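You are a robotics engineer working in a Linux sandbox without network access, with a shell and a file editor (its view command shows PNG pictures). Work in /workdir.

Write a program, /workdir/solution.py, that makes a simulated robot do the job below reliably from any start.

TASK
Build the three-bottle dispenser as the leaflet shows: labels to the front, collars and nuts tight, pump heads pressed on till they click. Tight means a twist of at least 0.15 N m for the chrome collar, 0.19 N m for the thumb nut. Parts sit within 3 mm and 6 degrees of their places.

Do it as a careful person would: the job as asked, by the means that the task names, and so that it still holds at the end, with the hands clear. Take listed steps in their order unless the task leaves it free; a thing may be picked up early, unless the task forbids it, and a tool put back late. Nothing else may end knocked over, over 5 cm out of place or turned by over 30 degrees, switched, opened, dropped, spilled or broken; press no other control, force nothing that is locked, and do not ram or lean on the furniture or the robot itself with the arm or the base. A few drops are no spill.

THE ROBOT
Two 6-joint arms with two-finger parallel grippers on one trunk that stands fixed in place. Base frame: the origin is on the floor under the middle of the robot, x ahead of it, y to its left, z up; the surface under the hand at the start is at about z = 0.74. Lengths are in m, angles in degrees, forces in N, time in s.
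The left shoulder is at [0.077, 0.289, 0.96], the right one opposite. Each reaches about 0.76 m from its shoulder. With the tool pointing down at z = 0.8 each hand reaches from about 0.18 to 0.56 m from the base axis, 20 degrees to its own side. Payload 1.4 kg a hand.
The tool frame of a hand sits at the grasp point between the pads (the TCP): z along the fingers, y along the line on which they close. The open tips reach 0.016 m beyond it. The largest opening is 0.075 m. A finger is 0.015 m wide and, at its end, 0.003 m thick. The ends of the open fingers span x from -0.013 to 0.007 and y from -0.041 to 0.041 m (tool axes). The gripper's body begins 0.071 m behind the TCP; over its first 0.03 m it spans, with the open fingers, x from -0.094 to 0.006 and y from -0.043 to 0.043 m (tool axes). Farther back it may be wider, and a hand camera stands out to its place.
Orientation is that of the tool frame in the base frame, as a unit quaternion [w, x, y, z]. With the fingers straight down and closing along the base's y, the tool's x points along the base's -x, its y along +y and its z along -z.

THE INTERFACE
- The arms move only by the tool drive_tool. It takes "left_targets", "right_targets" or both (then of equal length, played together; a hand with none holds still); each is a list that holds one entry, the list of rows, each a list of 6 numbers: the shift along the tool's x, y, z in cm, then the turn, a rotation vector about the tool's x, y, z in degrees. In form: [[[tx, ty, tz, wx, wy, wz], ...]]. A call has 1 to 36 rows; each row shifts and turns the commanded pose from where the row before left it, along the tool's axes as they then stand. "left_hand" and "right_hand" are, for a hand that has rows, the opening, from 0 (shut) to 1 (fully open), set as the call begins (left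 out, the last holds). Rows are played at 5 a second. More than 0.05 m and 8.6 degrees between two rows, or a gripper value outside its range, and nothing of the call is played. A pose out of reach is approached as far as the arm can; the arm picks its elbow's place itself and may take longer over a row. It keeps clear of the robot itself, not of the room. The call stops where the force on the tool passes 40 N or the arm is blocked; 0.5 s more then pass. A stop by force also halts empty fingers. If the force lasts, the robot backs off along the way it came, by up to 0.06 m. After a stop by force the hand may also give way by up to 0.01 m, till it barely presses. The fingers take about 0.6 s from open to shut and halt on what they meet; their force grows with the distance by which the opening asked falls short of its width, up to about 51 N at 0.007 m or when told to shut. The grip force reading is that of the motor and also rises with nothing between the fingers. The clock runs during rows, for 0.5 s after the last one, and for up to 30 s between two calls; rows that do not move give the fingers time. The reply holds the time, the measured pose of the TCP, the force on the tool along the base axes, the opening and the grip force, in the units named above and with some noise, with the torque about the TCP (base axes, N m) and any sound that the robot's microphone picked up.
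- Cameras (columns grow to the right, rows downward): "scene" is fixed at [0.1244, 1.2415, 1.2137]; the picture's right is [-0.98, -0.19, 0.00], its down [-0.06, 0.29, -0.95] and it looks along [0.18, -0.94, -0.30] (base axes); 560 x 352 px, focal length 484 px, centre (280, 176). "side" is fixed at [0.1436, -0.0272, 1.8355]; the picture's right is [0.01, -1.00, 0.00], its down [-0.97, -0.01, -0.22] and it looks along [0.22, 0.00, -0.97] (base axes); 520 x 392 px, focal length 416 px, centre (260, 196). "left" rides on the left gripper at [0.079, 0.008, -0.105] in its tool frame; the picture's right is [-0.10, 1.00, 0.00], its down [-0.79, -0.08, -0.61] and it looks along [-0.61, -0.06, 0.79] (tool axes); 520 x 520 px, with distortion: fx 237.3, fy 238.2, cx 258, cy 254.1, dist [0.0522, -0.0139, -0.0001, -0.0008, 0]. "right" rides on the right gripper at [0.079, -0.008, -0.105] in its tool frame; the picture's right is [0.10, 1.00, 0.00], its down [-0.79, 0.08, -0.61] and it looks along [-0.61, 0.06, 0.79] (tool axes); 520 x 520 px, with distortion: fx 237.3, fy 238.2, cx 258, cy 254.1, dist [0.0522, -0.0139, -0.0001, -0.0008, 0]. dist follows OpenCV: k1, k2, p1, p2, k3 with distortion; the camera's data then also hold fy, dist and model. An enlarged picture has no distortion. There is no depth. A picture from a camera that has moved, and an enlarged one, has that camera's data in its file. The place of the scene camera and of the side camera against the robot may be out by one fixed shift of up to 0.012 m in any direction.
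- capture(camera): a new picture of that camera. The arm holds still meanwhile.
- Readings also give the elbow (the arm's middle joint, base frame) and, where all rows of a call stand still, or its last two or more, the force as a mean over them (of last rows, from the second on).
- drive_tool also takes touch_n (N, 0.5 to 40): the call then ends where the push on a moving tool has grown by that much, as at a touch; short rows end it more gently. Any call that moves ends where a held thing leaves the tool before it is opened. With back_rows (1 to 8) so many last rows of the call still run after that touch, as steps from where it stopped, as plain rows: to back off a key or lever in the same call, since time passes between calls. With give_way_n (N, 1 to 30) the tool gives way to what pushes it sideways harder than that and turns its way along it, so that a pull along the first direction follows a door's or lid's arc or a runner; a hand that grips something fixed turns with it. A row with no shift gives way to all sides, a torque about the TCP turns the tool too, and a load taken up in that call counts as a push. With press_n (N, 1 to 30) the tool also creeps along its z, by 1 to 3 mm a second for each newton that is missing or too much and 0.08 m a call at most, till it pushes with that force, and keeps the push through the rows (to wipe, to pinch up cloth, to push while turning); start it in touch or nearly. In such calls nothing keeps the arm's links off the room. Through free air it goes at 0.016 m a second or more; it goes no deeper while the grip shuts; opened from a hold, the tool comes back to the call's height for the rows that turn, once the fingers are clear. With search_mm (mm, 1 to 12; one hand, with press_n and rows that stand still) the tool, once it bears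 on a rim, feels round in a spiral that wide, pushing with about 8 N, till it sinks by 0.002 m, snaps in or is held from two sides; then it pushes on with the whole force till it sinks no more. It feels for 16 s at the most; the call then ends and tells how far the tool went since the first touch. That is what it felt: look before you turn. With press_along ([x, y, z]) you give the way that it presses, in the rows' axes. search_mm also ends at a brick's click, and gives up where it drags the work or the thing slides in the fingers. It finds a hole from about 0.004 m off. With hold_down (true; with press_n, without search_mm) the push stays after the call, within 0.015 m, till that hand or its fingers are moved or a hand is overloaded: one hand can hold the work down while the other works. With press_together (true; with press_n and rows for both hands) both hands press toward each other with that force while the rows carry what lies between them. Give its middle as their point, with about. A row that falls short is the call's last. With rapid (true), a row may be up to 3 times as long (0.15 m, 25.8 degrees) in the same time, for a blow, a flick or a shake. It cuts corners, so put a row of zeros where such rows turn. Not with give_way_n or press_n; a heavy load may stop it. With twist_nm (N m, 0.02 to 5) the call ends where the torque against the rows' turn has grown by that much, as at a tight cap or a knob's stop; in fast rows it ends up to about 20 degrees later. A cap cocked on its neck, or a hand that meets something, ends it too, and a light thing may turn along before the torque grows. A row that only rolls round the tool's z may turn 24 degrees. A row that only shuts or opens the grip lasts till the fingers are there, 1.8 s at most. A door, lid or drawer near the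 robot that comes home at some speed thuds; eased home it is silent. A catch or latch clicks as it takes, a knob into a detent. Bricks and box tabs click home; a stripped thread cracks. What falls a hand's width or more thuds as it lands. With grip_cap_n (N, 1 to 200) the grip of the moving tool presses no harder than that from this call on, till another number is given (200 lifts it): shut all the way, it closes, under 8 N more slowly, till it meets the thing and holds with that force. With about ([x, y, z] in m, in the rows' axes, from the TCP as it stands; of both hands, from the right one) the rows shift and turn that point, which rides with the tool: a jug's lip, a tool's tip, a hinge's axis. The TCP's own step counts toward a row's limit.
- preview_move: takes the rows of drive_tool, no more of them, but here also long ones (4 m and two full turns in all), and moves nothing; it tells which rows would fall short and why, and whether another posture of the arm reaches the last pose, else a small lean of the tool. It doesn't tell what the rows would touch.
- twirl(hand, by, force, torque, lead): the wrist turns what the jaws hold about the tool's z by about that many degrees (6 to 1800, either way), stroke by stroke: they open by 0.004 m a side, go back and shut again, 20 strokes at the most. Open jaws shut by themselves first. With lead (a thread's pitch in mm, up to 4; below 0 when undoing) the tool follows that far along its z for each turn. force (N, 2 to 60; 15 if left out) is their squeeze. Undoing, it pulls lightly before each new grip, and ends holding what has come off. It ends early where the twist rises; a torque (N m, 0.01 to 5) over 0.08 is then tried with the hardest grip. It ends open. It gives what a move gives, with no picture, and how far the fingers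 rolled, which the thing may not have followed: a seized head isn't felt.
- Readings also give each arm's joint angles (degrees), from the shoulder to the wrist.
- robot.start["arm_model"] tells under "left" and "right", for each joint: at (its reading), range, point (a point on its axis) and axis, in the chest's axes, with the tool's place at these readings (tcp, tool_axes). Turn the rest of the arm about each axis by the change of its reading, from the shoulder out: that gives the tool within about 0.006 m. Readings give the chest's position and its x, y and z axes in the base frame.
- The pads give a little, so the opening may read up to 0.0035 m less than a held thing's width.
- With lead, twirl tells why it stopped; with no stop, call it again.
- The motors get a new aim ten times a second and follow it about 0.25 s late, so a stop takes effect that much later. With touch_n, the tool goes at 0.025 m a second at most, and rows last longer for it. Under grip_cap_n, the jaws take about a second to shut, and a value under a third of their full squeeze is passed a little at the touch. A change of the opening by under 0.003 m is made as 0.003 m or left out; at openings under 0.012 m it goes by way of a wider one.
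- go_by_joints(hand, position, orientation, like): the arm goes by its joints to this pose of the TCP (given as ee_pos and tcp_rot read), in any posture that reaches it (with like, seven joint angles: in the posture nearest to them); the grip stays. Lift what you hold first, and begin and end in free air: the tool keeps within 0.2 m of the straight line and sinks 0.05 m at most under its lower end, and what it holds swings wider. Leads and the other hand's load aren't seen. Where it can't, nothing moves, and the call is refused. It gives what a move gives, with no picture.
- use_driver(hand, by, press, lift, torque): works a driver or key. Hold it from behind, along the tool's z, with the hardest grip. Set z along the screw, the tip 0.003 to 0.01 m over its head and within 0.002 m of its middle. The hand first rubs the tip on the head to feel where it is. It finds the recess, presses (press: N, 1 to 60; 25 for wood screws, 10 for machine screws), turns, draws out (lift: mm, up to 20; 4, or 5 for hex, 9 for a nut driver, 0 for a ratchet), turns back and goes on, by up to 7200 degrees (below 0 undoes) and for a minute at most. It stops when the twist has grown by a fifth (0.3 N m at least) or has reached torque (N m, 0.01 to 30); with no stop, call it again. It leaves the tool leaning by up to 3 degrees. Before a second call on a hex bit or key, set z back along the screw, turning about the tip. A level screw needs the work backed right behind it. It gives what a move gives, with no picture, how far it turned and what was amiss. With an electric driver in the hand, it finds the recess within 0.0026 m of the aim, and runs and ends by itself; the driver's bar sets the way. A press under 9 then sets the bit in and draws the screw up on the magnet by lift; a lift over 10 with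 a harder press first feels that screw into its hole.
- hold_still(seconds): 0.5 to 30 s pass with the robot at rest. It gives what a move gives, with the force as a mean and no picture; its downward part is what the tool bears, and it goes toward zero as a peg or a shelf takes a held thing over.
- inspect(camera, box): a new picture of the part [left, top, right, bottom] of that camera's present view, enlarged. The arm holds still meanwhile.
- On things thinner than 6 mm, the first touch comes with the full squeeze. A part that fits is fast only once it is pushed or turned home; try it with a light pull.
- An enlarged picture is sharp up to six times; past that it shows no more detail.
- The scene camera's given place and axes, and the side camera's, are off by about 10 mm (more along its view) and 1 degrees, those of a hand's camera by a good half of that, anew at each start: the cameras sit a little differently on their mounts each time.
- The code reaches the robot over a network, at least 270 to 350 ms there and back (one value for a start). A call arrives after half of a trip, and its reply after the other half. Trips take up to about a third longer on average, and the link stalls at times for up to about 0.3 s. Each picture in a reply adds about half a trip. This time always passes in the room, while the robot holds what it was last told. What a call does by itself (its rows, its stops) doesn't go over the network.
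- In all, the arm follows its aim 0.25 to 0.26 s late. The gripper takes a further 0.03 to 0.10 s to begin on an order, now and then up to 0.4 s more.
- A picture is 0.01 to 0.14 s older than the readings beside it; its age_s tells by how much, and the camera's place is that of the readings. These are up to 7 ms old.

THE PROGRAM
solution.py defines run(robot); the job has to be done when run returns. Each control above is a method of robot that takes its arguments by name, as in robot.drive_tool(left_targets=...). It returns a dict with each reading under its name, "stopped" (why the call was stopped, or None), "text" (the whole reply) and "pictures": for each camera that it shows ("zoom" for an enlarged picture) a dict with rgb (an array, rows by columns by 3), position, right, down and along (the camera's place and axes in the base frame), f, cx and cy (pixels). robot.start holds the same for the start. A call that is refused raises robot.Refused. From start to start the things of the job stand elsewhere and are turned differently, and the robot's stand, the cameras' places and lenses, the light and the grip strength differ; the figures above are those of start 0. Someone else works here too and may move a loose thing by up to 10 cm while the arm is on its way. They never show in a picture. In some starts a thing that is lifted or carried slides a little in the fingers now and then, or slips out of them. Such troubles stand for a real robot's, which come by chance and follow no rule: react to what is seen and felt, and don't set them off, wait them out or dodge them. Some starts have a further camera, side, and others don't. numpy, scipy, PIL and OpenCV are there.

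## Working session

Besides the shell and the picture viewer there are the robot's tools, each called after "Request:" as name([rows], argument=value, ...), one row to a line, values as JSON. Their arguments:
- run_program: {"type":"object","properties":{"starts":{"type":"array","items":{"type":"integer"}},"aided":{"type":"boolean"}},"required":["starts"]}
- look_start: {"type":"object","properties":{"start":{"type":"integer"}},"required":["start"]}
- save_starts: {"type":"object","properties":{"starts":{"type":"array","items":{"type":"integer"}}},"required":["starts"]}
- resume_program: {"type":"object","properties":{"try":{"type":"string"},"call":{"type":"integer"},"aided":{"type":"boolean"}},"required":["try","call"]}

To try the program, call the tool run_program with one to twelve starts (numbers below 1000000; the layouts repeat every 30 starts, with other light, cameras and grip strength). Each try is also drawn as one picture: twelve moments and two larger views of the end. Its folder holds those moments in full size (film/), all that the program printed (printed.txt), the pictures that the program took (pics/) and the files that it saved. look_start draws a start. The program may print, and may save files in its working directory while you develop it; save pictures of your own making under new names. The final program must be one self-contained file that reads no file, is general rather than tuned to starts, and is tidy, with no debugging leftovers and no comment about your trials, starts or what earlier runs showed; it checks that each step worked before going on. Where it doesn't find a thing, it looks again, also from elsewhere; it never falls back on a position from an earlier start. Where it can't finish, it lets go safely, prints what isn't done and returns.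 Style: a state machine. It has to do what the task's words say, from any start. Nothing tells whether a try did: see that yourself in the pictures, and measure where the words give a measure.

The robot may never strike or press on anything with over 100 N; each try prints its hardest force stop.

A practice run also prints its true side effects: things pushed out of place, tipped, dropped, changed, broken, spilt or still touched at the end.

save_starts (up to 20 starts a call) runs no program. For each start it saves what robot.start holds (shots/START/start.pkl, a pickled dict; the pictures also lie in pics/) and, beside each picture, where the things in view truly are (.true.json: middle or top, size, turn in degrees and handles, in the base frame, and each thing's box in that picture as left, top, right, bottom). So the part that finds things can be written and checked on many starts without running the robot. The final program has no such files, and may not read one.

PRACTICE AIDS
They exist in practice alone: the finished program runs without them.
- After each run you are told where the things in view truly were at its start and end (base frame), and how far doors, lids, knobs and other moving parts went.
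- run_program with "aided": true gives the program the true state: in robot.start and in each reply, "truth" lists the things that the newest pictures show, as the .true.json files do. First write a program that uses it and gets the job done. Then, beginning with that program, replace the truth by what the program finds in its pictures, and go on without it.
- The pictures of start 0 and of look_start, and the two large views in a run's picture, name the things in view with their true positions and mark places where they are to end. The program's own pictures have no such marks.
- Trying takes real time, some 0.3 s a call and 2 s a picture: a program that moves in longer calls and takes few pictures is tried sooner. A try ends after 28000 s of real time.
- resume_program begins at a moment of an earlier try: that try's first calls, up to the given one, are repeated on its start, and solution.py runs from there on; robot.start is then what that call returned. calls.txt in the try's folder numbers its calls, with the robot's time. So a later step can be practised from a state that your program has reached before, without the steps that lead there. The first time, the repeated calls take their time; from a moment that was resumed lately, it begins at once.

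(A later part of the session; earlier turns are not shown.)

```bash
cd /workdir && cat src/00*.py src/10_geometry.py src/20_shapes.py 2>/dev/null
```

```text
"""Assembles the three-bottle soap dispenser in the leaflet's order.

Each arm first calibrates itself against the dispenser stand with its hand camera. Then a
state machine fetches the parts one by one: bottles, pumps, collars, plate, nuts, heads.
Parts are measured by fitting their outlines to the pictures, before they are gripped,
in the fingers, and again once they are in place.

Lengths are in metres. A pose is a 4 x 4 matrix. A part's frame has its origin in the
middle of its underside, z up, and its label or spout toward -x.
"""
import copy
import itertools

import cv2
import numpy as np
from scipy.spatial import ConvexHull
from scipy.spatial.transform import Rotation

MM = 0.001
DEG = np.pi / 180
TABLE = 0.74
UP = np.array([0.0, 0.0, 1.0])


# ------------------------------------------------------------------------------ geometry

def rotation(vector):
    return cv2.Rodrigues(np.array(vector, float))[0]


def rotation_vector(matrix):
    return Rotation.from_matrix(matrix[:3, :3]).as_rotvec()


def pose(position=(0, 0, 0), matrix=np.eye(3)):
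    result = np.eye(4)
    result[:3, :3], result[:3, 3] = matrix, position
    return result


def inverse(frame):
    return pose(-frame[:3, :3].T @ frame[:3, 3], frame[:3, :3].T)


def carry(frame, points):
    return np.asarray(points) @ frame[:3, :3].T + frame[:3, 3]


def step(twist):
    """The pose made of a shift and a rotation vector."""
    return pose(twist[:3], rotation(twist[3:]))


def twist_of(frame):
    return np.r_[frame[:3, 3], rotation_vector(frame)]


def about(point, vector):
    """The turn by a rotation vector about a point."""
    matrix = rotation(vector)
    return pose(point - matrix @ point, matrix)


def upright(position, yaw=0.0):
    return pose(position, rotation(UP * yaw))


def lifted(frame, height):
    return pose(UP * height) @ frame


def yaw_of(frame):
    return np.arctan2(frame[1, 0] - frame[0, 1], frame[0, 0] + frame[1, 1])


def tilt_of(frame):
    return np.arccos(np.clip(frame[2, 2], -1, 1))


def wrap(angle):
    return (angle + np.pi) % (2 * np.pi) - np.pi


def distance(a, b):
    """Distance between two poses, seen from above."""
    return np.hypot(*(a[:2, 3] - b[:2, 3]))


def hand_axes(azimuth, pitch, roll=0.0):
    """Tool axes: fingers down, leaning forward by pitch and sideways by roll."""
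    down = np.diag([-1.0, 1.0, -1.0])
    return rotation(UP * azimuth) @ rotation([0, -pitch, 0]) @ rotation([roll, 0, 0]) @ down


def line_between(start, end, shift, turn):
    """Poses from start (left out) to end, at most shift and turn apart."""
    vector = rotation_vector(inverse(start) @ end)
    way = end[:3, 3] - start[:3, 3]
    count = int(max(np.linalg.norm(way) / shift, np.linalg.norm(vector) / turn)) + 1
    return [pose(start[:3, 3] + way * share, start[:3, :3] @ rotation(vector * share))
            for share in np.arange(1, count + 1) / count]


def thinned(rows, spacing):
    """The first of the rows in each cell of a grid."""
    return rows[np.unique(np.round(rows / spacing) + 0.0, axis=0, return_index=True)[1]]


class Solid:
    """A convex body, for lines of sight and for clearances."""

    def __init__(self, corners):
        self.corners = np.array(corners, float)
        hull = ConvexHull(self.corners)
        self.faces, self.triangles = thinned(hull.equations, 1e-5), self.corners[hull.simplices]

    def surface(self, spacing):
        points = list(self.corners)
        for a, b, c in self.triangles:
            count = int(np.linalg.norm([b - a, c - a, c - b], axis=1).max() / spacing) + 1
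            points += [a + ((b - a) * i + (c - a) * j) / count
                       for i in range(count + 1) for j in range(count + 1 - i)]
        return thinned(np.array(points), spacing)

    def gap(self, points):
        return (points @ self.faces[:, :3].T + self.faces[:, 3]).max(-1)

    def hides(self, eye, points, margin):
        slope = (points - eye) @ self.faces[:, :3].T
        slope[np.abs(slope) < 1e-9] = 1e-9
        cut = (margin - self.faces[:, :3] @ eye - self.faces[:, 3]) / slope
        enter = np.where(slope < 0, cut, 0).max(1)
        leave = np.where(slope > 0, cut, 1).min(1)
        return enter < np.minimum(leave, 1)


def box_corners(xs, ys, zs):
    return [(x, y, z) for x in xs for y in ys for z in zs]


def box(xs, ys, zs):
    return Solid(box_corners(xs, ys, zs))


def circle_points(radius, z, centre=(0, 0), count=16):
    angle = (np.arange(count) + 0.5) * 2 * np.pi / count
    return np.c_[centre[0] + radius * np.cos(angle), centre[1] + radius * np.sin(angle),
                 np.full(count, z)]


# -------------------------------------------------------------------------------- shapes

class Shape:
    """The edges and solids of a thing. Its sizes are given in millimetres."""

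    def __init__(self, spacing):
        self.spacing = spacing * MM
        self.edges = np.zeros((0, 6))       # points, each with the edge's direction
        self.tubes = []                     # round walls: their outline depends on the eye
        self.solids = []

    def samples(self, start, end):
        length = np.linalg.norm(end - start)
        count = max(2, round(length / self.spacing))
        share = (np.arange(count)[:, None] + 0.5) / count
        return np.c_[start + share * (end - start), np.tile((end - start) / length, (count, 1))]

    def path(self, *corners):
        corners = np.array(corners) * MM
        self.edges = np.vstack([self.edges] + list(map(self.samples, corners, corners[1:])))
        return self

    def rectangle(self, xs, ys, zs):
        a, b, d, c = box_corners(xs, ys, zs)
        return self.path(a, b, c, d, a)

    def ring(self, radius, z, centre=(0, 0)):
        count = max(12, round(2 * np.pi * radius * MM / self.spacing))
        self.edges = np.vstack([self.edges, np.c_[
            circle_points(radius, z, centre, count) * MM,
            circle_points(1, 0, count=count)[:, [1, 0, 2]] * [-1, 1, 0]]])
        return self

    def block(self, xs, ys, zs):
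        self.solids.append(Solid(np.array(box_corners(xs, ys, zs)) * MM))
        return self

    def rounded_block(self, xs, ys, zs, radius):
        inner = np.array(box_corners(*[(a + radius, b - radius) for a, b in (xs, ys, zs)])) * MM
        self.tubes += [(inner[i], inner[i + bit], radius * MM, radius * MM)
                       for i in range(8) for bit in (1, 2, 4) if not i & bit]
        around = np.array([p for p in box_corners(*[(-1, 0, 1)] * 3) if any(p)])
        around = around / np.linalg.norm(around, axis=1, keepdims=True) * radius * MM
        self.solids.append(Solid((inner[:, None] + around).reshape(-1, 3)))
        return self

    def cone(self, radii, low, high, centre=(0, 0)):
        self.solids.append(Solid(np.vstack([circle_points(radius, z, centre)
                                            for radius, z in zip(radii, (low, high))]) * MM))
        self.tubes.append((np.r_[centre, low] * MM, np.r_[centre, high] * MM,
                           radii[0] * MM, radii[1] * MM))
        return self

    def cylinder(self, radius, low, high, centre=(0, 0)):
        return self.cone((radius, radius), low, high, centre)

    def outline(self, eye):
        """The edge points that the shape itself does not hide from the eye."""
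        found = [self.edges]
        for start, end, first, second in self.tubes:
            length = np.linalg.norm(end - start)
            axis = (end - start) / length
            along = (eye - start) @ axis
            toward = eye - start - axis * along
            away = np.linalg.norm(toward) + 1e-9
            ratio = (first + (second - first) * along / length) / away
            for turn in (-1, 1) if abs(ratio) < 1 else ():
                side = rotation(axis * turn * np.arccos(ratio)) @ toward / away
                found.append(self.samples(start + first * side, end + second * side))
        found = np.vstack(found)
        for solid in self.solids:
            found = found[~solid.hides(eye, found[:, :3], -0.1 * MM)]
        return found


POCKETS = (62, 0, -62)
POSTS = (116, -116)


def stand_shape():
    shape = Shape(5).block((-38, 38), (-132, 132), (0, 24))
    for z in (0, 24):
        shape.rectangle((-38, 38), (-132, 132), (z,))
    for x, y, _ in box_corners((-38, 38), (-132, 132), (0,)):
        shape.path((x, y, 0), (x, y, 24))
    for y in POCKETS:
        shape.rectangle((-34.8, -27.8), (y - 23, y + 23), (24,))
        shape.rectangle((-38,), (y - 26, y + 26), (4.7, 18.1))
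    for centre in [(0, y) for y in POSTS]:
        shape.cylinder(6.9, 24, 92, centre).ring(6.9, 92, centre)
        shape.cylinder(3.9, 92, 108.5, centre).ring(3.9, 108.5, centre)
    return shape


def bottle_shape():
    shape = Shape(2.5).rounded_block((-22, 22), (-22, 22), (0, 81), 3.6)
    shape.rectangle((-22,), (-18, 18), (26, 72.5)).block((-8, 8), (-8, 8), (81, 97))
    return shape.cylinder(11.9, 86, 96).ring(11.9, 96).ring(7.2, 97.5)


def pump_shape():
    shape = Shape(1.5).cylinder(2.65, 0, 40).ring(2.65, 0).cone((2.65, 6.1), 40, 46.3)
    shape.cylinder(6.1, 46.3, 68).cylinder(11.1, 68, 69.2).ring(11.1, 69.2)
    shape.cylinder(7.05, 69.2, 81.7).ring(7.05, 81.7)
    return shape.cylinder(4.03, 82.7, 96.9).ring(4.03, 96.9)


def collar_shape():
    return Shape(2).cylinder(15.8, 0, 13.5).ring(15.8, 0).ring(14.9, 15).ring(7.6, 15)


def nut_shape():
    shape = Shape(2).cylinder(7.9, 0, 4.3).ring(7.9, 0).cylinder(12.9, 4.3, 13).ring(12.9, 4.3)
    return shape.ring(12.2, 14).ring(4.35, 14)


def head_shape():
    shape = Shape(1.5).cylinder(10.9, 0, 10.8).ring(10.9, 0)
    shape.cylinder(12.95, 10.8, 19.4).ring(12.95, 10.8).ring(12.95, 19.4)
    return shape.rounded_block((-31.8, -10), (-3.85, 3.85), (13, 19.35), 1.7)


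def plate_shape():
    shape = Shape(4).block((-25, 25), (-132, 132), (0, 2)).rectangle((-25, 25), (-132, 132), (2,))
    for y in POCKETS:
        shape.ring(18.8, 2, (0, y))
    for y in POSTS:
        shape.ring(5.1, 2, (0, y))
    return shape


DECK = Shape(5).block((-200, 168), (-445, 445), (800, 864))
UNSEEN = Shape(5).block((165, 900), (-900, 900), (700, 860))    # the table, until it is surveyed
RACK = Shape(5).block((-24, 24), (-32, 32), (-6, 67))       # around one pump
EASEL = Shape(5)                                            # where the leaflet may lean
EASEL.solids.append(Solid(np.array(box_corners((170, 500), (-300, 300), (0,))
                                   + box_corners((330, 500), (-300, 300), (280,))) * MM))


def finger_solids(side):
    """One finger in the tool's frame, with its pad at y = 0."""
    levels = [(16, -5.5, 2.2), (-4, -26, 7), (-40, -66, 22), (-52, -100, 27), (-68, -100, 27)]
    slices = [box_corners((back, 6), (0, side * thick), (z,)) for z, back, thick in levels]
    return [Solid(np.array(a + b) * MM) for a, b in zip(slices, slices[1:])]


FINGERS = {side: finger_solids(side) for side in (-1, 1)}
PALM = box((-0.100, 0.010), (-0.048, 0.048), (-0.092, -0.058))
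WRIST = Solid(np.vstack([circle_points(0.033, z, (-0.044, 0), 8) for z in (-0.092, -0.2)]))
CAMERA = box((0.068, 0.104), (-0.026, 0.026), (-0.138, -0.100))
EYE = np.array([0.079, 0, -0.105])
FINGERTIP = np.array([5.5, 0, 16]) * MM       # the corner that the hand's camera sees as the tip
FULL_OPENING = 0.075


def hand_solids(tool, opening):
    """The fingers and the palm, as a list of (pose, solids)."""
    return [(tool, [PALM])] + [(tool @ pose((0, side * opening / 2, 0)), FINGERS[side])
                               for side in (-1, 1)]




FINGER_POINTS = {side: np.vstack([solid.surface(spacing * MM) for solid, spacing
                                  in zip(FINGERS[side], (4, 8, 14, 14))]) for side in (-1, 1)}
BODY_POINTS = np.vstack([solid.surface(16 * MM) for solid in (PALM, WRIST, CAMERA)])


def hand_points(opening):
    """Points all over the hand, in the tool's frame."""
    return np.vstack([BODY_POINTS] + [FINGER_POINTS[side] + (0, side * opening / 2, 0)
                                      for side in (-1, 1)])



OPEN_HAND = hand_points(FULL_OPENING)
```

```bash
cd /workdir && cat src/30_vision.py src/40_kinematics.py
```

```text
# -------------------------------------------------------------------------------- vision

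def sample(image, pixels):
    """The image's values at these pixels (an array of any shape, by 2); zero outside of it."""
    flat = pixels.reshape(-1, 2).astype(np.float32)
    padded = np.resize(flat, (len(flat) // 512 + 1, 512, 2))
    values = cv2.remap(image, padded, None, cv2.INTER_LINEAR).reshape(-1, *image.shape[2:])
    return values[:len(flat)].reshape(pixels.shape[:-1] + image.shape[2:])


def hidden(eye, points, bodies):
    """Which points the bodies, each a pose and a list of solids, hide from the eye."""
    covered = np.zeros(len(points), bool)
    for frame, solids in bodies:
        back = inverse(frame)
        for solid in solids:
            covered |= solid.hides(carry(back, eye), carry(back, points), 0.7 * MM)
    return covered


class View:
    """A picture with its lens. Its pose is the camera's as read, until the arm corrects it."""

    def __init__(self, picture):
        axes = np.array([picture['right'], picture['down'], picture['along']]).T
        self.pose = pose(picture['position'], Rotation.from_matrix(axes).as_matrix())
        self.focal = np.array([picture['f'], picture.get('fy', picture['f'])])
        self.centre = np.array([picture['cx'], picture['cy']]) - 0.5
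        self.dist = np.array(picture.get('dist', np.zeros(5)), float)
        self.rgb = np.ascontiguousarray(picture['rgb'])
        self.size = np.array(self.rgb.shape[1::-1])
        self.light = cv2.GaussianBlur((self.rgb.astype(np.float32) / 255) ** 2, (0, 0), 0.7)
        self.hand = []

    def project(self, points):
        local = carry(inverse(self.pose), points)
        depth = np.maximum(local[..., 2], 1e-3)
        x, y = local[..., 0] / depth, local[..., 1] / depth
        square = np.minimum(x * x + y * y, 3)
        k1, k2, p1, p2 = self.dist[:4]
        gain = 1 + k1 * square + k2 * square ** 2
        return np.stack([x * gain + 2 * p1 * x * y + p2 * (square + 2 * x * x),
                         y * gain + 2 * p2 * x * y + p1 * (square + 2 * y * y)],
                        -1) * self.focal + self.centre

    def rays(self, pixels):
        """Directions through these pixels, in the camera's own axes."""
        flat = ((np.array(pixels, float) - self.centre) / self.focal).reshape(-1, 1, 2)
        flat = cv2.undistortPoints(flat, np.eye(3), self.dist).reshape(-1, 2)
        return np.c_[flat, np.ones(len(flat))]

    def sees(self, points, others=()):
        """Which points lie in the picture, clear of the hand and of the other things."""
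        pixels = self.project(points)
        inside = ((pixels > 4) & (pixels < self.size - 5)).all(1)
        return inside & ~hidden(self.pose[:3, 3], points, [*self.hand, *others])

    def scale(self, point):
        """Pixels to the metre at that point."""
        return self.focal[0] / max(carry(inverse(self.pose), point)[2], 0.02)


class Edges:
    """What a picture shows across the outline of a shape at a given pose."""

    def __init__(self, view, shape, frame, pivot, others, reach):
        local = shape.outline(carry(inverse(frame), view.pose[:3, 3]))
        points, along = carry(frame, local[:, :3]), local[:, 3:] @ frame[:3, :3].T
        seen = view.sees(points, others)
        self.share = seen.mean()
        self.local, points, along = local[seen, :3], points[seen], along[seen]
        self.pixels = view.project(points)
        slopes = np.stack([view.project(points + axis * 1e-5) - self.pixels
                           for axis in np.eye(3)], -1) / 1e-5
        tangent = np.einsum('nij,nj->ni', slopes, along)
        tangent /= np.linalg.norm(tangent, axis=1, keepdims=True) + 1e-9
        normal = tangent[:, ::-1] * [1, -1]
        push = np.einsum('ni,nij->nj', normal, slopes)
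        self.jacobian = np.c_[push, np.cross(points - pivot, push)]
        self.noise = np.hypot(0.35, 0.12 * MM * np.linalg.norm(push, axis=1))
        self.offsets = np.arange(-int(reach) - 2, int(reach) + 2.1, 0.5)
        across = self.pixels[:, None] + self.offsets[:, None] * normal[:, None]
        profile = sum(sample(view.light, across + side * tangent[:, None])
                      for side in (-1.5, 0, 1.5)) / 3
        self.offsets = self.offsets[2:-2]
        change = profile[:, 4:] - profile[:, :-4]
        self.slope = np.linalg.norm(change, axis=2)
        self.contrast = np.linalg.norm(change / (profile[:, 4:] + profile[:, :-4] + 0.03), axis=2)

    def scores(self, twists, slack):
        """How well the outline would lie on edges after each of these small moves."""
        strength = (self.contrast / (self.contrast + 0.15)).astype(np.float32)
        strength = cv2.dilate(strength, np.ones((1, 2 * int(slack) + 1)))
        strength = cv2.GaussianBlur(strength, (4 * int(slack) + 3, 1), 0)
        index = np.round((twists @ self.jacobian.T - self.offsets[0]) * 2).astype(int)
        index = np.clip(index, 0, len(self.offsets) - 1)
        return strength[np.arange(len(strength)), index].sum(1)

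    def nearest(self, reach):
        """For each point, the offset of the edge beside it and whether it is distinct."""
        slope = self.slope
        peak = (slope[:, 1:-1] >= slope[:, :-2]) & (slope[:, 1:-1] > slope[:, 2:])
        merit = peak * np.sqrt(self.contrast[:, 1:-1]) * np.exp(
            -0.5 * (self.offsets[1:-1] / reach) ** 2)
        rows, best = np.arange(len(slope)), merit.argmax(1) + 1
        before, top, after = (slope[rows, best + shift] for shift in (-1, 0, 1))
        offset = self.offsets[best] + 0.25 * (before - after) / np.minimum(
            before - 2 * top + after, -1e-9)
        return offset, (merit.max(1) > 0) & (self.contrast[rows, best] > 0.045)


class Fit:
    """The pose of a shape that puts its outline on the edges in a picture.

    spread holds, as columns, the moves (shift and turn about the pivot) by which the guess may
    be off, each one standard deviation long. quality is the share of the visible outline that
    found its edge.
    """

    def __init__(self, view, shape, guess, spread, others=(), pivot=None):
        self.view, self.shape, self.guess, self.others = view, shape, guess, others
        self.spread = np.diag(spread) if np.ndim(spread) == 1 else spread
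        self.spread = self.spread[:, self.spread.any(0)]
        self.pivot = guess[:3, 3] if pivot is None else pivot
        self.pose, self.quality, self.share, self.count = guess, 0.0, 0.0, 0
        self.amounts = np.zeros(self.spread.shape[1])
        edges = self.edges(2)
        if len(edges.local) < 12:
            return
        width = np.percentile(np.linalg.norm(edges.jacobian @ self.spread, axis=1), 85)
        self.search(1.5 * width)
        self.search(min(1.5 * width, 9 * np.median(edges.noise)))
        self.refine()

    def edges(self, reach):
        twist = self.spread @ self.amounts
        self.pose = pose(twist[:3]) @ about(self.pivot, twist[3:]) @ self.guess
        return Edges(self.view, self.shape, self.pose, self.pivot + twist[:3], self.others, reach)

    def search(self, width):
        """Tries many moves of about this many pixels, and narrows down on the best."""
        edges, size = self.edges(min(2.4 * width + 3, 110)), len(self.amounts)
        slope, random = edges.jacobian @ self.spread, np.random.default_rng(0)
        best, count = np.zeros((1, size)), max(len(slope), 1)
        for share in (1, 0.35, 0.2, 0.12, 0.07):
            scatter = np.linalg.cholesky(np.linalg.inv(
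                2 * slope.T @ slope / count / (share * width) ** 2 + np.eye(size) / 4))
            pool = np.repeat(best, 1000 // len(best), 0)
            pool += random.normal(size=pool.shape) @ scatter.T * random.random((len(pool), 1))
            score = edges.scores(pool @ self.spread.T, 0.3 * share * width) / count
            score -= 0.004 * ((pool + self.amounts) ** 2).sum(1)
            best = pool[np.argsort(-score)[:25]]
        self.amounts = self.amounts + best[0]

    def refine(self):
        for loose in (6, 4, 3, 2, 1.5, 1.5):
            edges = self.edges(12)
            if len(edges.local) < 12:
                self.quality = 0.0
                return
            offset, distinct = edges.nearest(1 + loose * np.median(edges.noise))
            slope = edges.jacobian @ self.spread
            change = np.zeros(len(self.amounts))
            for _ in range(4):
                miss = (offset - slope @ change) / edges.noise
                weight = distinct / edges.noise ** 2 / (1 + (miss / loose) ** 2) ** 2 / 4
                normal = slope.T @ (weight[:, None] * slope) + np.eye(len(change))
                change = np.linalg.solve(normal, slope.T @ (weight * offset) - self.amounts)
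            self.amounts = self.amounts + change
        self.information = edges.jacobian.T @ (weight[:, None] * edges.jacobian)
        self.matched = distinct & (np.abs(miss) < 2.5)
        self.local, self.share = edges.local, edges.share
        self.quality, self.count = self.matched.mean(), self.matched.sum()
        self.twist = self.spread @ self.amounts
        self.edges(2)


def fingertip(light, expected, inward, scale):
    """The pixel of a fingertip's inner corner, or None if it does not stand out clearly."""
    reach, fine = int(16 * MM * scale), 8
    corner = np.maximum(expected.round().astype(int) - reach, 0)
    patch = light[corner[1]:corner[1] + 2 * reach, corner[0]:corner[0] + 2 * reach]
    patch = cv2.resize(patch, None, fx=fine, fy=fine, interpolation=cv2.INTER_CUBIC)
    dark, bright = np.percentile(patch[-fine:], 5), np.median(patch)
    labels = cv2.connectedComponents((patch < (dark + bright) / 2).astype(np.uint8))[1]
    rows, columns = np.nonzero(labels == labels[-1, patch[-1].argmin()])
    across = columns[rows == rows.min() + int(1.5 * MM * scale * fine)]
    if rows.min() == 0 or not len(across) or not 3.2 < np.ptp(across) / fine / scale / MM < 5:
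        return None
    edge = inward * ((inward * across).max() + 0.5)
    return corner + (np.array([edge + 0.5, rows.min()]) / fine - 0.5)


# ---------------------------------------------------------------------------- kinematics

SHOULDERS = {'left': np.array([0.06, 0.3, 0.96]), 'right': np.array([0.06, -0.3, 0.96])}
JOINT_AXES = np.array([[0, 0, 1], [0, 1, 0], [0, 1, 0], [0, 1, 0], [-1, 0, 0], [0, 0, -1]], float)
JOINT_POINTS = np.array([[0, 0, 0], [0.02, 0, 0], [0.02, 0, 0.264], [0.265, 0, 0.324],
                         [0.265, 0, 0.25], [0.265, 0, 0.25]])
JOINT_ZERO = np.array([0, 0, 90, 90, 0, 0]) * DEG
TOOL_AT_ZERO = pose((0.221, 0, 0.0837), hand_axes(0, 0))
JOINT_LOW = np.array([-120, -60, 27, -80, -75, -114]) * DEG
JOINT_HIGH = np.array([120, 114, 168, 86, 75, 114]) * DEG
UPPER_ARM, FOREARM, FOREARM_BEND = 0.264, np.hypot(0.245, 0.06), np.arctan2(0.06, 0.245)


def forward(side, joints):
    frame = pose(SHOULDERS[side])
    for axis, point, angle in zip(JOINT_AXES, JOINT_POINTS, joints - JOINT_ZERO):
        frame = frame @ about(point, axis * angle)
    return frame @ TOOL_AT_ZERO


def joints_for(side, tool):
    """The joint angles for a tool pose; out of reach, the elbow comes out straight."""
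    wrist = carry(tool, (-0.044, 0, -0.1663)) - SHOULDERS[side]
    base = np.arctan2(wrist[1], wrist[0])
    axes = rotation(-UP * base) @ tool[:3, :3]
    swing, pitch = np.arcsin(np.clip(-axes[1, 2], -1, 1)), np.arctan2(axes[0, 2], -axes[2, 2])
    out = np.hypot(*wrist[:2]) - 0.02 - 0.074 * np.sin(pitch)
    high = wrist[2] + 0.074 * np.cos(pitch)
    bend = np.arccos(np.clip((out ** 2 + high ** 2 - UPPER_ARM ** 2 - FOREARM ** 2)
                             / (2 * UPPER_ARM * FOREARM), -1, 1))
    shoulder = np.arctan2(out, high) - np.arctan2(FOREARM * np.sin(bend),
                                                  UPPER_ARM + FOREARM * np.cos(bend))
    elbow = bend + FOREARM_BEND
    roll = np.arctan2(*(hand_axes(0, pitch, -swing).T @ axes)[1::-1, 0])
    return np.array([base, shoulder, elbow, np.pi - pitch - shoulder - elbow, swing, roll])


def bending(joints):
    """Rough moments of the arm's weight about its joints, in N m."""
    upper = np.sin(joints[1])
    fore = np.sin(joints[1] + joints[2] - FOREARM_BEND)
    hand = np.sin(joints[1:4].sum())
    wrist = 1.6 * hand * np.cos(joints[4]) - 0.25 * np.cos(joints[1:4].sum()) * np.cos(joints[5])
    elbow = wrist + 5 * fore
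    return np.array([0, elbow + 8.5 * upper, elbow, wrist,
                     -0.4 * np.sin(joints[4]) + 0.25 * np.sin(joints[5]), 0])


class Calibration:
    """Where a hand's camera truly is, given what the motors read. A Kalman filter learns the
    joints' offsets and sag, the seat of the arm and of the camera, and the joints' play, which
    only holds near the last posture."""

    OFFSET, SAG, BASE, MOUNT, PLAY = (slice(6 * i, 6 * i + 6) for i in range(5))
    DOUBT = np.r_[np.array([1, 1, 1, 2.5, 2, 2]) * DEG,
                  np.array([0, 0.08, 0.1, 0.6, 0.6, 0]) * DEG,
                  0.03, 0.03, 0.008, 0.6 * DEG, 0.8 * DEG, 3 * DEG,
                  [5 * MM] * 3, [1.2 * DEG] * 3,
                  np.array([0.22, 0.1, 0.1, 0.2, 0.2, 0.2]) * DEG]

    def __init__(self, side, mount):
        self.side, self.mount = side, mount
        self.values = np.zeros(30)
        self.covariance = np.diag(self.DOUBT ** 2)
        self.posture = np.zeros(6)

    def nearness(self, joints):
        return np.exp(-(np.linalg.norm(joints - self.posture) / (40 * DEG)) ** 2)

    def seat(self, values):
        shoulder = pose(SHOULDERS[self.side])
        return shoulder @ step(values[self.BASE]) @ inverse(shoulder)

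    def error(self, joints, values):
        return (values[self.OFFSET] + values[self.SAG] * bending(joints)
                + values[self.PLAY] * self.nearness(joints))

    def tool(self, joints, values=None):
        values = self.values if values is None else values
        return self.seat(values) @ forward(self.side, joints + self.error(joints, values))

    def camera(self, joints, values=None):
        values = self.values if values is None else values
        return self.tool(joints, values) @ self.mount @ step(values[self.MOUNT])

    def joints(self, tool):
        """What the motors read when the tool truly has this pose."""
        true = joints_for(self.side, inverse(self.seat(self.values)) @ tool)
        return true - self.error(true - self.error(true, self.values), self.values)

    def moved_to(self, joints):
        """A copy for a look from this posture, where the play is unknown again."""
        moved, keep = copy.copy(self), np.ones(30)
        keep[self.PLAY] = 0
        moved.values, moved.posture = self.values * keep, joints
        moved.covariance = (self.covariance * np.outer(keep, keep)
                            + np.diag((1 - keep) * self.DOUBT ** 2))
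        return moved

    def slopes(self, pivot):
        """How the world seems to shift, and to turn about the pivot, with each value."""
        camera, centre = self.camera(self.posture), pose(pivot)
        return np.array([twist_of(inverse(centre) @ camera @ inverse(
            self.camera(self.posture, self.values + unit * 1e-5)) @ centre) / 1e-5
            for unit in np.eye(30)]).T

    def learn(self, slopes, twist, information):
        expected = slopes @ self.covariance @ slopes.T
        gain = self.covariance @ slopes.T @ np.linalg.inv(expected)
        left = np.linalg.inv(np.linalg.inv(expected) + information)
        self.values = self.values + gain @ twist
        self.covariance = self.covariance - gain @ (expected - left) @ gain.T

    def learn_fingertips(self, views, opening):
        """Sets the camera right against the fingers. They stand still in these pictures while
        what lies behind them changes. Returns whether they were made out."""
        view, light = views[0], np.max([view.light.max(2) for view in views], 0)
        tips = np.array([(FINGERTIP + (0, opening / 2, 0)) * (1, side, 1) for side in (-1, 1)])

        def expected(values):
            view.pose = self.mount @ step(values[self.MOUNT])
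            return view.project(tips).ravel()

        found = [fingertip(light, pixel, inward, view.scale(tips[0]))
                 for pixel, inward in zip(expected(self.values).reshape(2, 2), (1, -1))]
        if any(pixel is None for pixel in found):
            return False
        slopes = np.array([expected(self.values + unit * 1e-5) - expected(self.values)
                           for unit in np.eye(30)]).T / 1e-5
        gain = self.covariance @ slopes.T @ np.linalg.inv(
            slopes @ self.covariance @ slopes.T + np.eye(4) * (0.15 * MM * view.scale(tips[0])) ** 2)
        self.values = self.values + gain @ (np.ravel(found) - expected(self.values))
        self.covariance = self.covariance - gain @ slopes @ self.covariance
        return True
```

```bash
cd /workdir && cat src/50_arm.py src/60_world.py src/70_plan.py
```

```text
# ---------------------------------------------------------------------------------- arms

RUN_UP = np.array([1.1, 0, 0, 0, 1.4, 1.4]) * DEG
RISE = 0.012


class Trouble(Exception):
    """A step did not work as it should."""


def strain(joints):
    """Grows as joints near their limits, and is infinite beyond them."""
    room = np.minimum(joints - JOINT_LOW, JOINT_HIGH - joints)
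    return np.exp(-room / (10 * DEG)).sum() if room.min() > 2 * DEG else np.inf


class Arm:
    """Moves a hand to true poses, making up for the calibration."""

    def __init__(self, robot, side):
        self.robot, self.side = robot, side
        self.read(robot.start)
        self.aim = self.joints      # the posture that was asked for last
        self.lens = View(robot.start['pictures'][side])
        self.calibration = Calibration(side, inverse(forward(side, self.joints)) @ self.lens.pose)

    def read(self, reply):
        turn = Rotation.from_quat(np.roll(reply[self.side + '_tcp_rot'], -1))
        self.joints = joints_for(self.side, pose(reply[self.side + '_ee_pos'], turn.as_matrix()))
        self.opening = reply[self.side + '_gripper_width']
        self.force = np.array(reply.get(self.side + '_mean force', reply[self.side + '_force']))
        self.torque = np.array(reply[self.side + '_wrist_torque'])
        self.stopped, self.text = reply.get('stopped'), reply.get('text', '')

    @property
    def tool(self):
        return self.calibration.tool(self.joints)

    @property
    def azimuth(self):
        return np.arctan2(-self.tool[0, 1], self.tool[1, 1])

    def posture(self, tool):
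        return self.calibration.joints(tool)

    def follow(self, path, opening=None, rest=2, **options):
        """Plays a list of postures and rests for some rows. Returns whether it was stopped."""
        path, pace = [self.aim, *path], 2.9 if options.get('rapid') else 1
        tools = [forward(self.side, self.aim)]
        for joints in path[1:]:
            tools += line_between(tools[-1], forward(self.side, joints), pace * 0.048, pace * 8.5 * DEG)
        rows = [(twist_of(inverse(last) @ tool) / np.repeat([0.01, DEG], 3)).tolist()
                for last, tool in zip(tools, tools[1:])] + [[0.0] * 6] * rest
        if opening is not None:
            options[self.side + '_hand'] = float(min(opening / FULL_OPENING, 1))
        for first in range(0, len(rows), 36):
            options[self.side + '_targets'] = [rows[first:first + 36]]
            self.read(self.robot.drive_tool(**options))
            if self.stopped:
                break
        self.aim = self.joints if self.stopped or 'press_n' in options else path[-1]
        return bool(self.stopped)

    def line(self, start, goal, stride):
        return [self.posture(tool) for tool in line_between(start, goal, stride, 5 * DEG)]

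    def move(self, goal, stride=0.012, **options):
        """Goes straight to a pose. Returns whether it was stopped."""
        return self.follow(self.line(self.calibration.tool(self.aim), goal, stride), **options)

    def arrive(self, goal, rise=RISE, way=None, opening=None):
        """Comes down to a pose from above, always by the same run-up of the joints, so that their
        friction and play come out the same each time. way leads to the top of the descent."""
        top = lifted(goal, rise)
        if way is None:
            way = self.line(self.calibration.tool(self.aim), top, 0.015)
        path = way[:-1] + [way[-1] - RUN_UP / 2] + [way[-1] - RUN_UP] * 2 + [way[-1]]
        if self.follow(path + self.line(top, goal, 0.008), opening):
            raise Trouble('the %s hand met something' % self.side)
        self.aim = self.joints

    def press(self, force, seconds, **options):
        """Pushes straight down."""
        lower = forward(self.side, self.posture(lifted(self.tool, -0.03)))
        way = carry(inverse(forward(self.side, self.joints)), lower[:3, 3])
        self.follow([], rest=int(5 * seconds), press_n=force,
                    press_along=(way / np.linalg.norm(way)).tolist(), **options)

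    def grip(self, opening, force=200):
        self.follow([], opening, rest=5 if opening == 0 else 2, grip_cap_n=force)

    def window(self, points):
        """The square of the camera's picture that holds these points."""
        self.lens.pose = self.calibration.camera(self.joints)
        pixels, size = self.lens.project(points), self.lens.size.min()
        half = np.clip(np.ptp(pixels, axis=0).max() * 0.56 + 10, size / 12, size / 2 - 1)
        middle = np.clip((pixels.min(0) + pixels.max(0)) / 2, half, size - half)
        return np.r_[middle - half, middle + half].astype(int).tolist()

    def look(self, points=None, window=None):
        """A picture from the hand's camera: all of it, or enlarged on the points or the window."""
        if points is None and window is None:
            view = View(self.robot.capture(camera=self.side)['pictures'][self.side])
        else:
            reply = self.robot.inspect(camera=self.side, box=window or self.window(points))
            view = View(reply['pictures']['zoom'])
        self.joints = joints_for(self.side, view.pose @ inverse(self.calibration.mount))
        return self.correct(view)

    def correct(self, view):
        view.pose = self.calibration.camera(self.joints)
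        view.hand = hand_solids(self.tool, self.opening)
        return view


# --------------------------------------------------------------------------------- world

class Kind:
    """How a kind of part is handled. Sizes are given in millimetres.

    width: across the grip; floor: the lowest that the fingers may reach on it; draw: how far it is
    lifted to come free; seat: its height on the stand; drop: its way down from where it is
    clear of everything to the seat; keyed: whether its yaw matters.
    """

    def __init__(self, name, shape, width, floor, draw, seat, drop, keyed=False):
        self.name, self.shape, self.keyed = name, shape, keyed
        self.width, self.floor, self.draw, self.seat, self.drop = np.array(
            [width, floor, draw, seat, drop]) * MM
        self.points = np.vstack([solid.surface(9 * MM) for solid in shape.solids])


BOTTLE = Kind('bottle', bottle_shape(), 23.8, 87.5, 30, 6, 18, keyed=True)
PUMP = Kind('pump', pump_shape(), 14, 71, 80, 36, 68)
COLLAR = Kind('collar', collar_shape(), 31.6, 2.5, 25, 94.7, 39)
PLATE = Kind('plate', plate_shape(), 50, -4, 30, 92, 42, keyed=True)
NUT = Kind('nut', nut_shape(), 25.8, 4, 25, 96, 15)
HEAD = Kind('head', head_shape(), 26, 8, 25, 122, 12, keyed=True)
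SPARE = 0.014                           # the fingers open by this much more than a part's width
HOVER = 0.025                           # a hand stops this far above for a look
STOPOVER = 1.0                          # the cost of putting a part down on the way
PAD = np.array([-1, 0, 10]) * MM        # the point between the pads that meets a part's axis


class Thing:
    def __init__(self, shape, frame, kind=None, colour=None):
        self.shape, self.pose, self.kind, self.colour = shape, frame, kind, colour
        corners = np.vstack([solid.corners for solid in shape.solids])
        self.low, self.high = corners.min(0), corners.max(0)

    def corners(self):
        return carry(self.pose, box_corners(*zip(self.low, self.high)))

    def gap(self, points):
        """The least distance to the points, as far as it is a small one."""
        local = carry(inverse(self.pose), points)
        local = local[((local > self.low - 0.04) & (local < self.high + 0.04)).all(1)]
        return min(solid.gap(local).min(initial=0.04) for solid in self.shape.solids)


def part(kind, frame, colour=None):
    return Thing(kind.shape, frame, kind, colour)


def crowding(points, things, scale):
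    """Grows as the points come within some times scale of things or of the table."""
    gaps = np.array([thing.gap(points) for thing in things] + [points[:, 2].min() - TABLE + 2 * MM])
    return np.exp(-gaps / scale).sum() + 100 * np.sum(gaps < 0.5 * MM)


def grasp(kind, frame, azimuth, pitch, roll=0.0):
    """The tool's pose for holding a part that stands at this pose."""
    axes = hand_axes(azimuth, pitch, roll)
    height = kind.floor + (6 * np.cos(pitch) + 7 * np.sin(pitch)) * MM
    return pose(carry(frame, UP * height) - axes @ PAD, axes)


def viewpoint(target, axes, forward_angle, side_angle, reach):
    """The tool's pose from which its camera sees the target at these angles from the fingers."""
    sight = np.array([-np.tan(forward_angle), np.tan(side_angle), 1])
    return pose(target - axes @ (EYE + reach * sight / np.linalg.norm(sight)), axes)


def postures_between(side, start, end):
    """Postures from start (left out) to end, each within one row of the one before."""
    middle = forward(side, (start + end) / 2)
    way = sum(np.abs(twist_of(inverse(middle) @ forward(side, joints))) for joints in (start, end))
    count = int(max(np.linalg.norm(way[:3]) / 0.025, np.linalg.norm(way[3:]) / (5.5 * DEG))) + 1
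    return list(np.linspace(start, end, count + 1)[1:])


def route(arm, goal, points, things):
    """The postures that take the hand, and what it holds, to a pose by a low, clear way."""
    start, best = arm.tool, (np.inf, None)
    higher = max(start[2, 3], goal[2, 3])
    for height in (0, higher, higher + 0.03, higher + 0.06, higher + 0.1, higher + 0.15):
        stops = [arm.aim]
        for tool in (start, goal):
            if height > tool[2, 3] + 0.005:
                stops.append(np.clip(arm.posture(lifted(tool, height - tool[2, 3])),
                                     JOINT_LOW + 6 * DEG, JOINT_HIGH - 6 * DEG))
        stops.append(arm.posture(goal))
        path = sum((postures_between(arm.side, *pair) for pair in zip(stops, stops[1:])), [])
        checked = np.vstack([path, (np.array([arm.aim] + path[:-1]) + path) / 2])
        cost = 0.01 * len(path) + sum(
            crowding(carry(arm.calibration.tool(joints), points), things, 8 * MM)
            for joints in checked)
        best = min(best, (cost, path), key=lambda option: option[0])
        if best[0] < 0.01 * len(path) + 0.05:
            break
    if best[0] >= 100:
        raise Trouble('no clear way for the %s hand' % arm.side)
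    return best[1]


# ------------------------------------------------------------------------------ planning

AZIMUTHS = wrap(np.arange(24) * 15 * DEG)
SWING = 8 * DEG             # a screwing hand turns this far in a row


def leans(kind):
    """The pitches and rolls that the hand may have on a part."""
    if kind is PLATE:
        return [(pitch * DEG, roll * DEG) for pitch in (-20, -10, 0, 10, 20, 30)
                for roll in (-15, -10, -5, 0, 5, 10, 15)]
    return [(pitch * DEG, 0.0) for pitch in (0, 8, 16, 23, 30, 36, 42)]


def sides(kind):
    """Which of the azimuths, counted from a part's own x, it can be gripped from."""
    across = np.abs(np.sin(AZIMUTHS))
    return across > 0.99 if kind is PLATE else across < (0.51 if kind is HEAD else 2)


def effort(arm, kind, frame, rise, things, azimuths):
    """For each lean and azimuth, how awkward it is to hold a part here and rise from here."""
    points = hand_points(kind.width + SPARE)
    marks = carry(frame, np.vstack([circle_points(0.016, kind.floor + z, count=6) for z in (0, 0.012)]))
    near = [thing for thing in things if thing.shape is DECK or thing.shape is EASEL
            or distance(thing.pose, frame) < 0.35]
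    bodies = [(thing.pose, thing.shape.solids) for thing in near]
    table = np.full((len(leans(kind)), len(AZIMUTHS)), np.inf)
    for row, (pitch, roll) in enumerate(leans(kind)):
        for column in np.flatnonzero(azimuths):
            tool = grasp(kind, frame, yaw_of(frame) + AZIMUTHS[column], pitch, roll)
            cost = strain(arm.posture(tool)) + strain(arm.posture(lifted(tool, rise)))
            if cost < np.inf:
                unseen = hidden(carry(tool, EYE), marks, bodies).mean()
                table[row, column] = (
                    cost + (pitch / (45 * DEG)) ** 2 + (roll / (12 * DEG)) ** 2
                    + 2 * crowding(carry(tool, points), near, 4 * MM)
                    + 2 * crowding(carry(lifted(tool, rise / 2), points), near, 4 * MM)
                    + 8 * unseen ** 2)
    return table


class Plan:
    """One hand takes a part, by this grasp, to this pose: its seat or a stop on the table."""

    def __init__(self, arm, thing, table, goal, seated):
        row, self.column = np.unravel_index(table.argmin(), table.shape)
        self.arm, self.thing, self.goal, self.seated = arm, thing, goal, seated
        self.cost, self.row = table.min(), row

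    def grasp(self):
        frame = self.thing.pose
        return grasp(self.thing.kind, frame, yaw_of(frame) + AZIMUTHS[self.column],
                     *leans(self.thing.kind)[self.row])


def sweep(arm, kind, seat, azimuth, pitch, things):
    """How far the hand can swing round a screwed part, either way from this azimuth."""
    points = hand_points(kind.width + SPARE)

    def free(angle):
        tool = grasp(kind, seat, angle, pitch)
        return (max(strain(arm.posture(lifted(tool, rise))) for rise in (0, 0.012)) < 0.9
                and crowding(carry(tool, points), things, 4 * MM) < 0.6)

    ends = []
    for way in (1, -1):
        count = next((count for count in range(3, 12)
                      if not free(azimuth + way * (count + 1) * SWING)), 12)
        ends.append(azimuth + way * count * SWING)
    return ends


def free_spot(stand, arms, things):
    """A bare place on the table near the stand, handy for these arms."""
    ring = np.vstack([circle_points(radius, 0.012, count=12) for radius in (0.02, 0.05)])
    spots = [stand.pose @ pose((x, y, 0)) for x in np.arange(-0.15, 0.06, 0.025)
             for y in np.arange(-0.3, 0.31, 0.025)]

    def cost(spot):
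        reach = np.array([distance(spot, pose(SHOULDERS[arm.side])) for arm in arms])
        return (np.mean(((reach - 0.35) / 0.12) ** 2) + np.exp((0.24 - spot[0, 3]) / 0.03)
                + 3 * crowding(carry(spot, ring), things, 10 * MM))

    return min(spots, key=cost)


def plan_transfer(arms, choice, seat, stand, things):
    """The easiest way to bring one of these like parts to the seat, or nearer to it."""
    kind = choice[0].kind
    everywhere = np.ones(len(AZIMUTHS), bool)
    placing, best_side, plans = {}, {}, []
    for arm in arms:
        table = effort(arm, kind, seat, kind.drop + HOVER, things, sides(kind))
        if kind in (COLLAR, NUT):
            table = (table + np.roll(table, 2, 1) + np.roll(table, -2, 1)) / 2
        best_side[arm] = table.argmin(1)
        placing[arm] = table if kind.keyed else table.min(1, keepdims=True) * everywhere
    picking = {(arm, thing): effort(arm, kind, thing.pose, max(kind.draw, HOVER),
                                    [other for other in things if other is not thing], sides(kind))
               for arm in arms for thing in choice}
    for (arm, thing), table in picking.items():
        plan = Plan(arm, thing, table + placing[arm], seat, True)
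        if not kind.keyed:
            turn = AZIMUTHS[best_side[arm][plan.row]] - AZIMUTHS[plan.column]
            plan.goal = seat @ upright((0, 0, 0), turn)
        plans.append(plan)
    (first, thing), table = min(picking.items(), key=lambda item: item[1].min())
    second = min(arms, key=lambda arm: placing[arm].min())
    least = table.min() + placing[second].min() + STOPOVER
    if kind not in (PUMP, PLATE) and least < min(plan.cost for plan in plans):
        spot = free_spot(stand, (first, second), things)
        others = [other for other in things if other is not thing]
        there = {arm: effort(arm, kind, spot, HOVER, others, everywhere) for arm in {first, second}}
        for shift, turn in enumerate(AZIMUTHS):
            plan = Plan(first, thing, table + np.roll(there[first], -shift, 1),
                        spot @ upright((0, 0, 0), turn), False)
            plan.cost += STOPOVER + (np.roll(there[second], -shift, 1) + placing[second]).min()
            plans.append(plan)
    best = min(plans, key=lambda plan: plan.cost)
    if best.cost >= 100:
        raise Trouble('no way to take the %s to its place' % kind.name)
    return best
```

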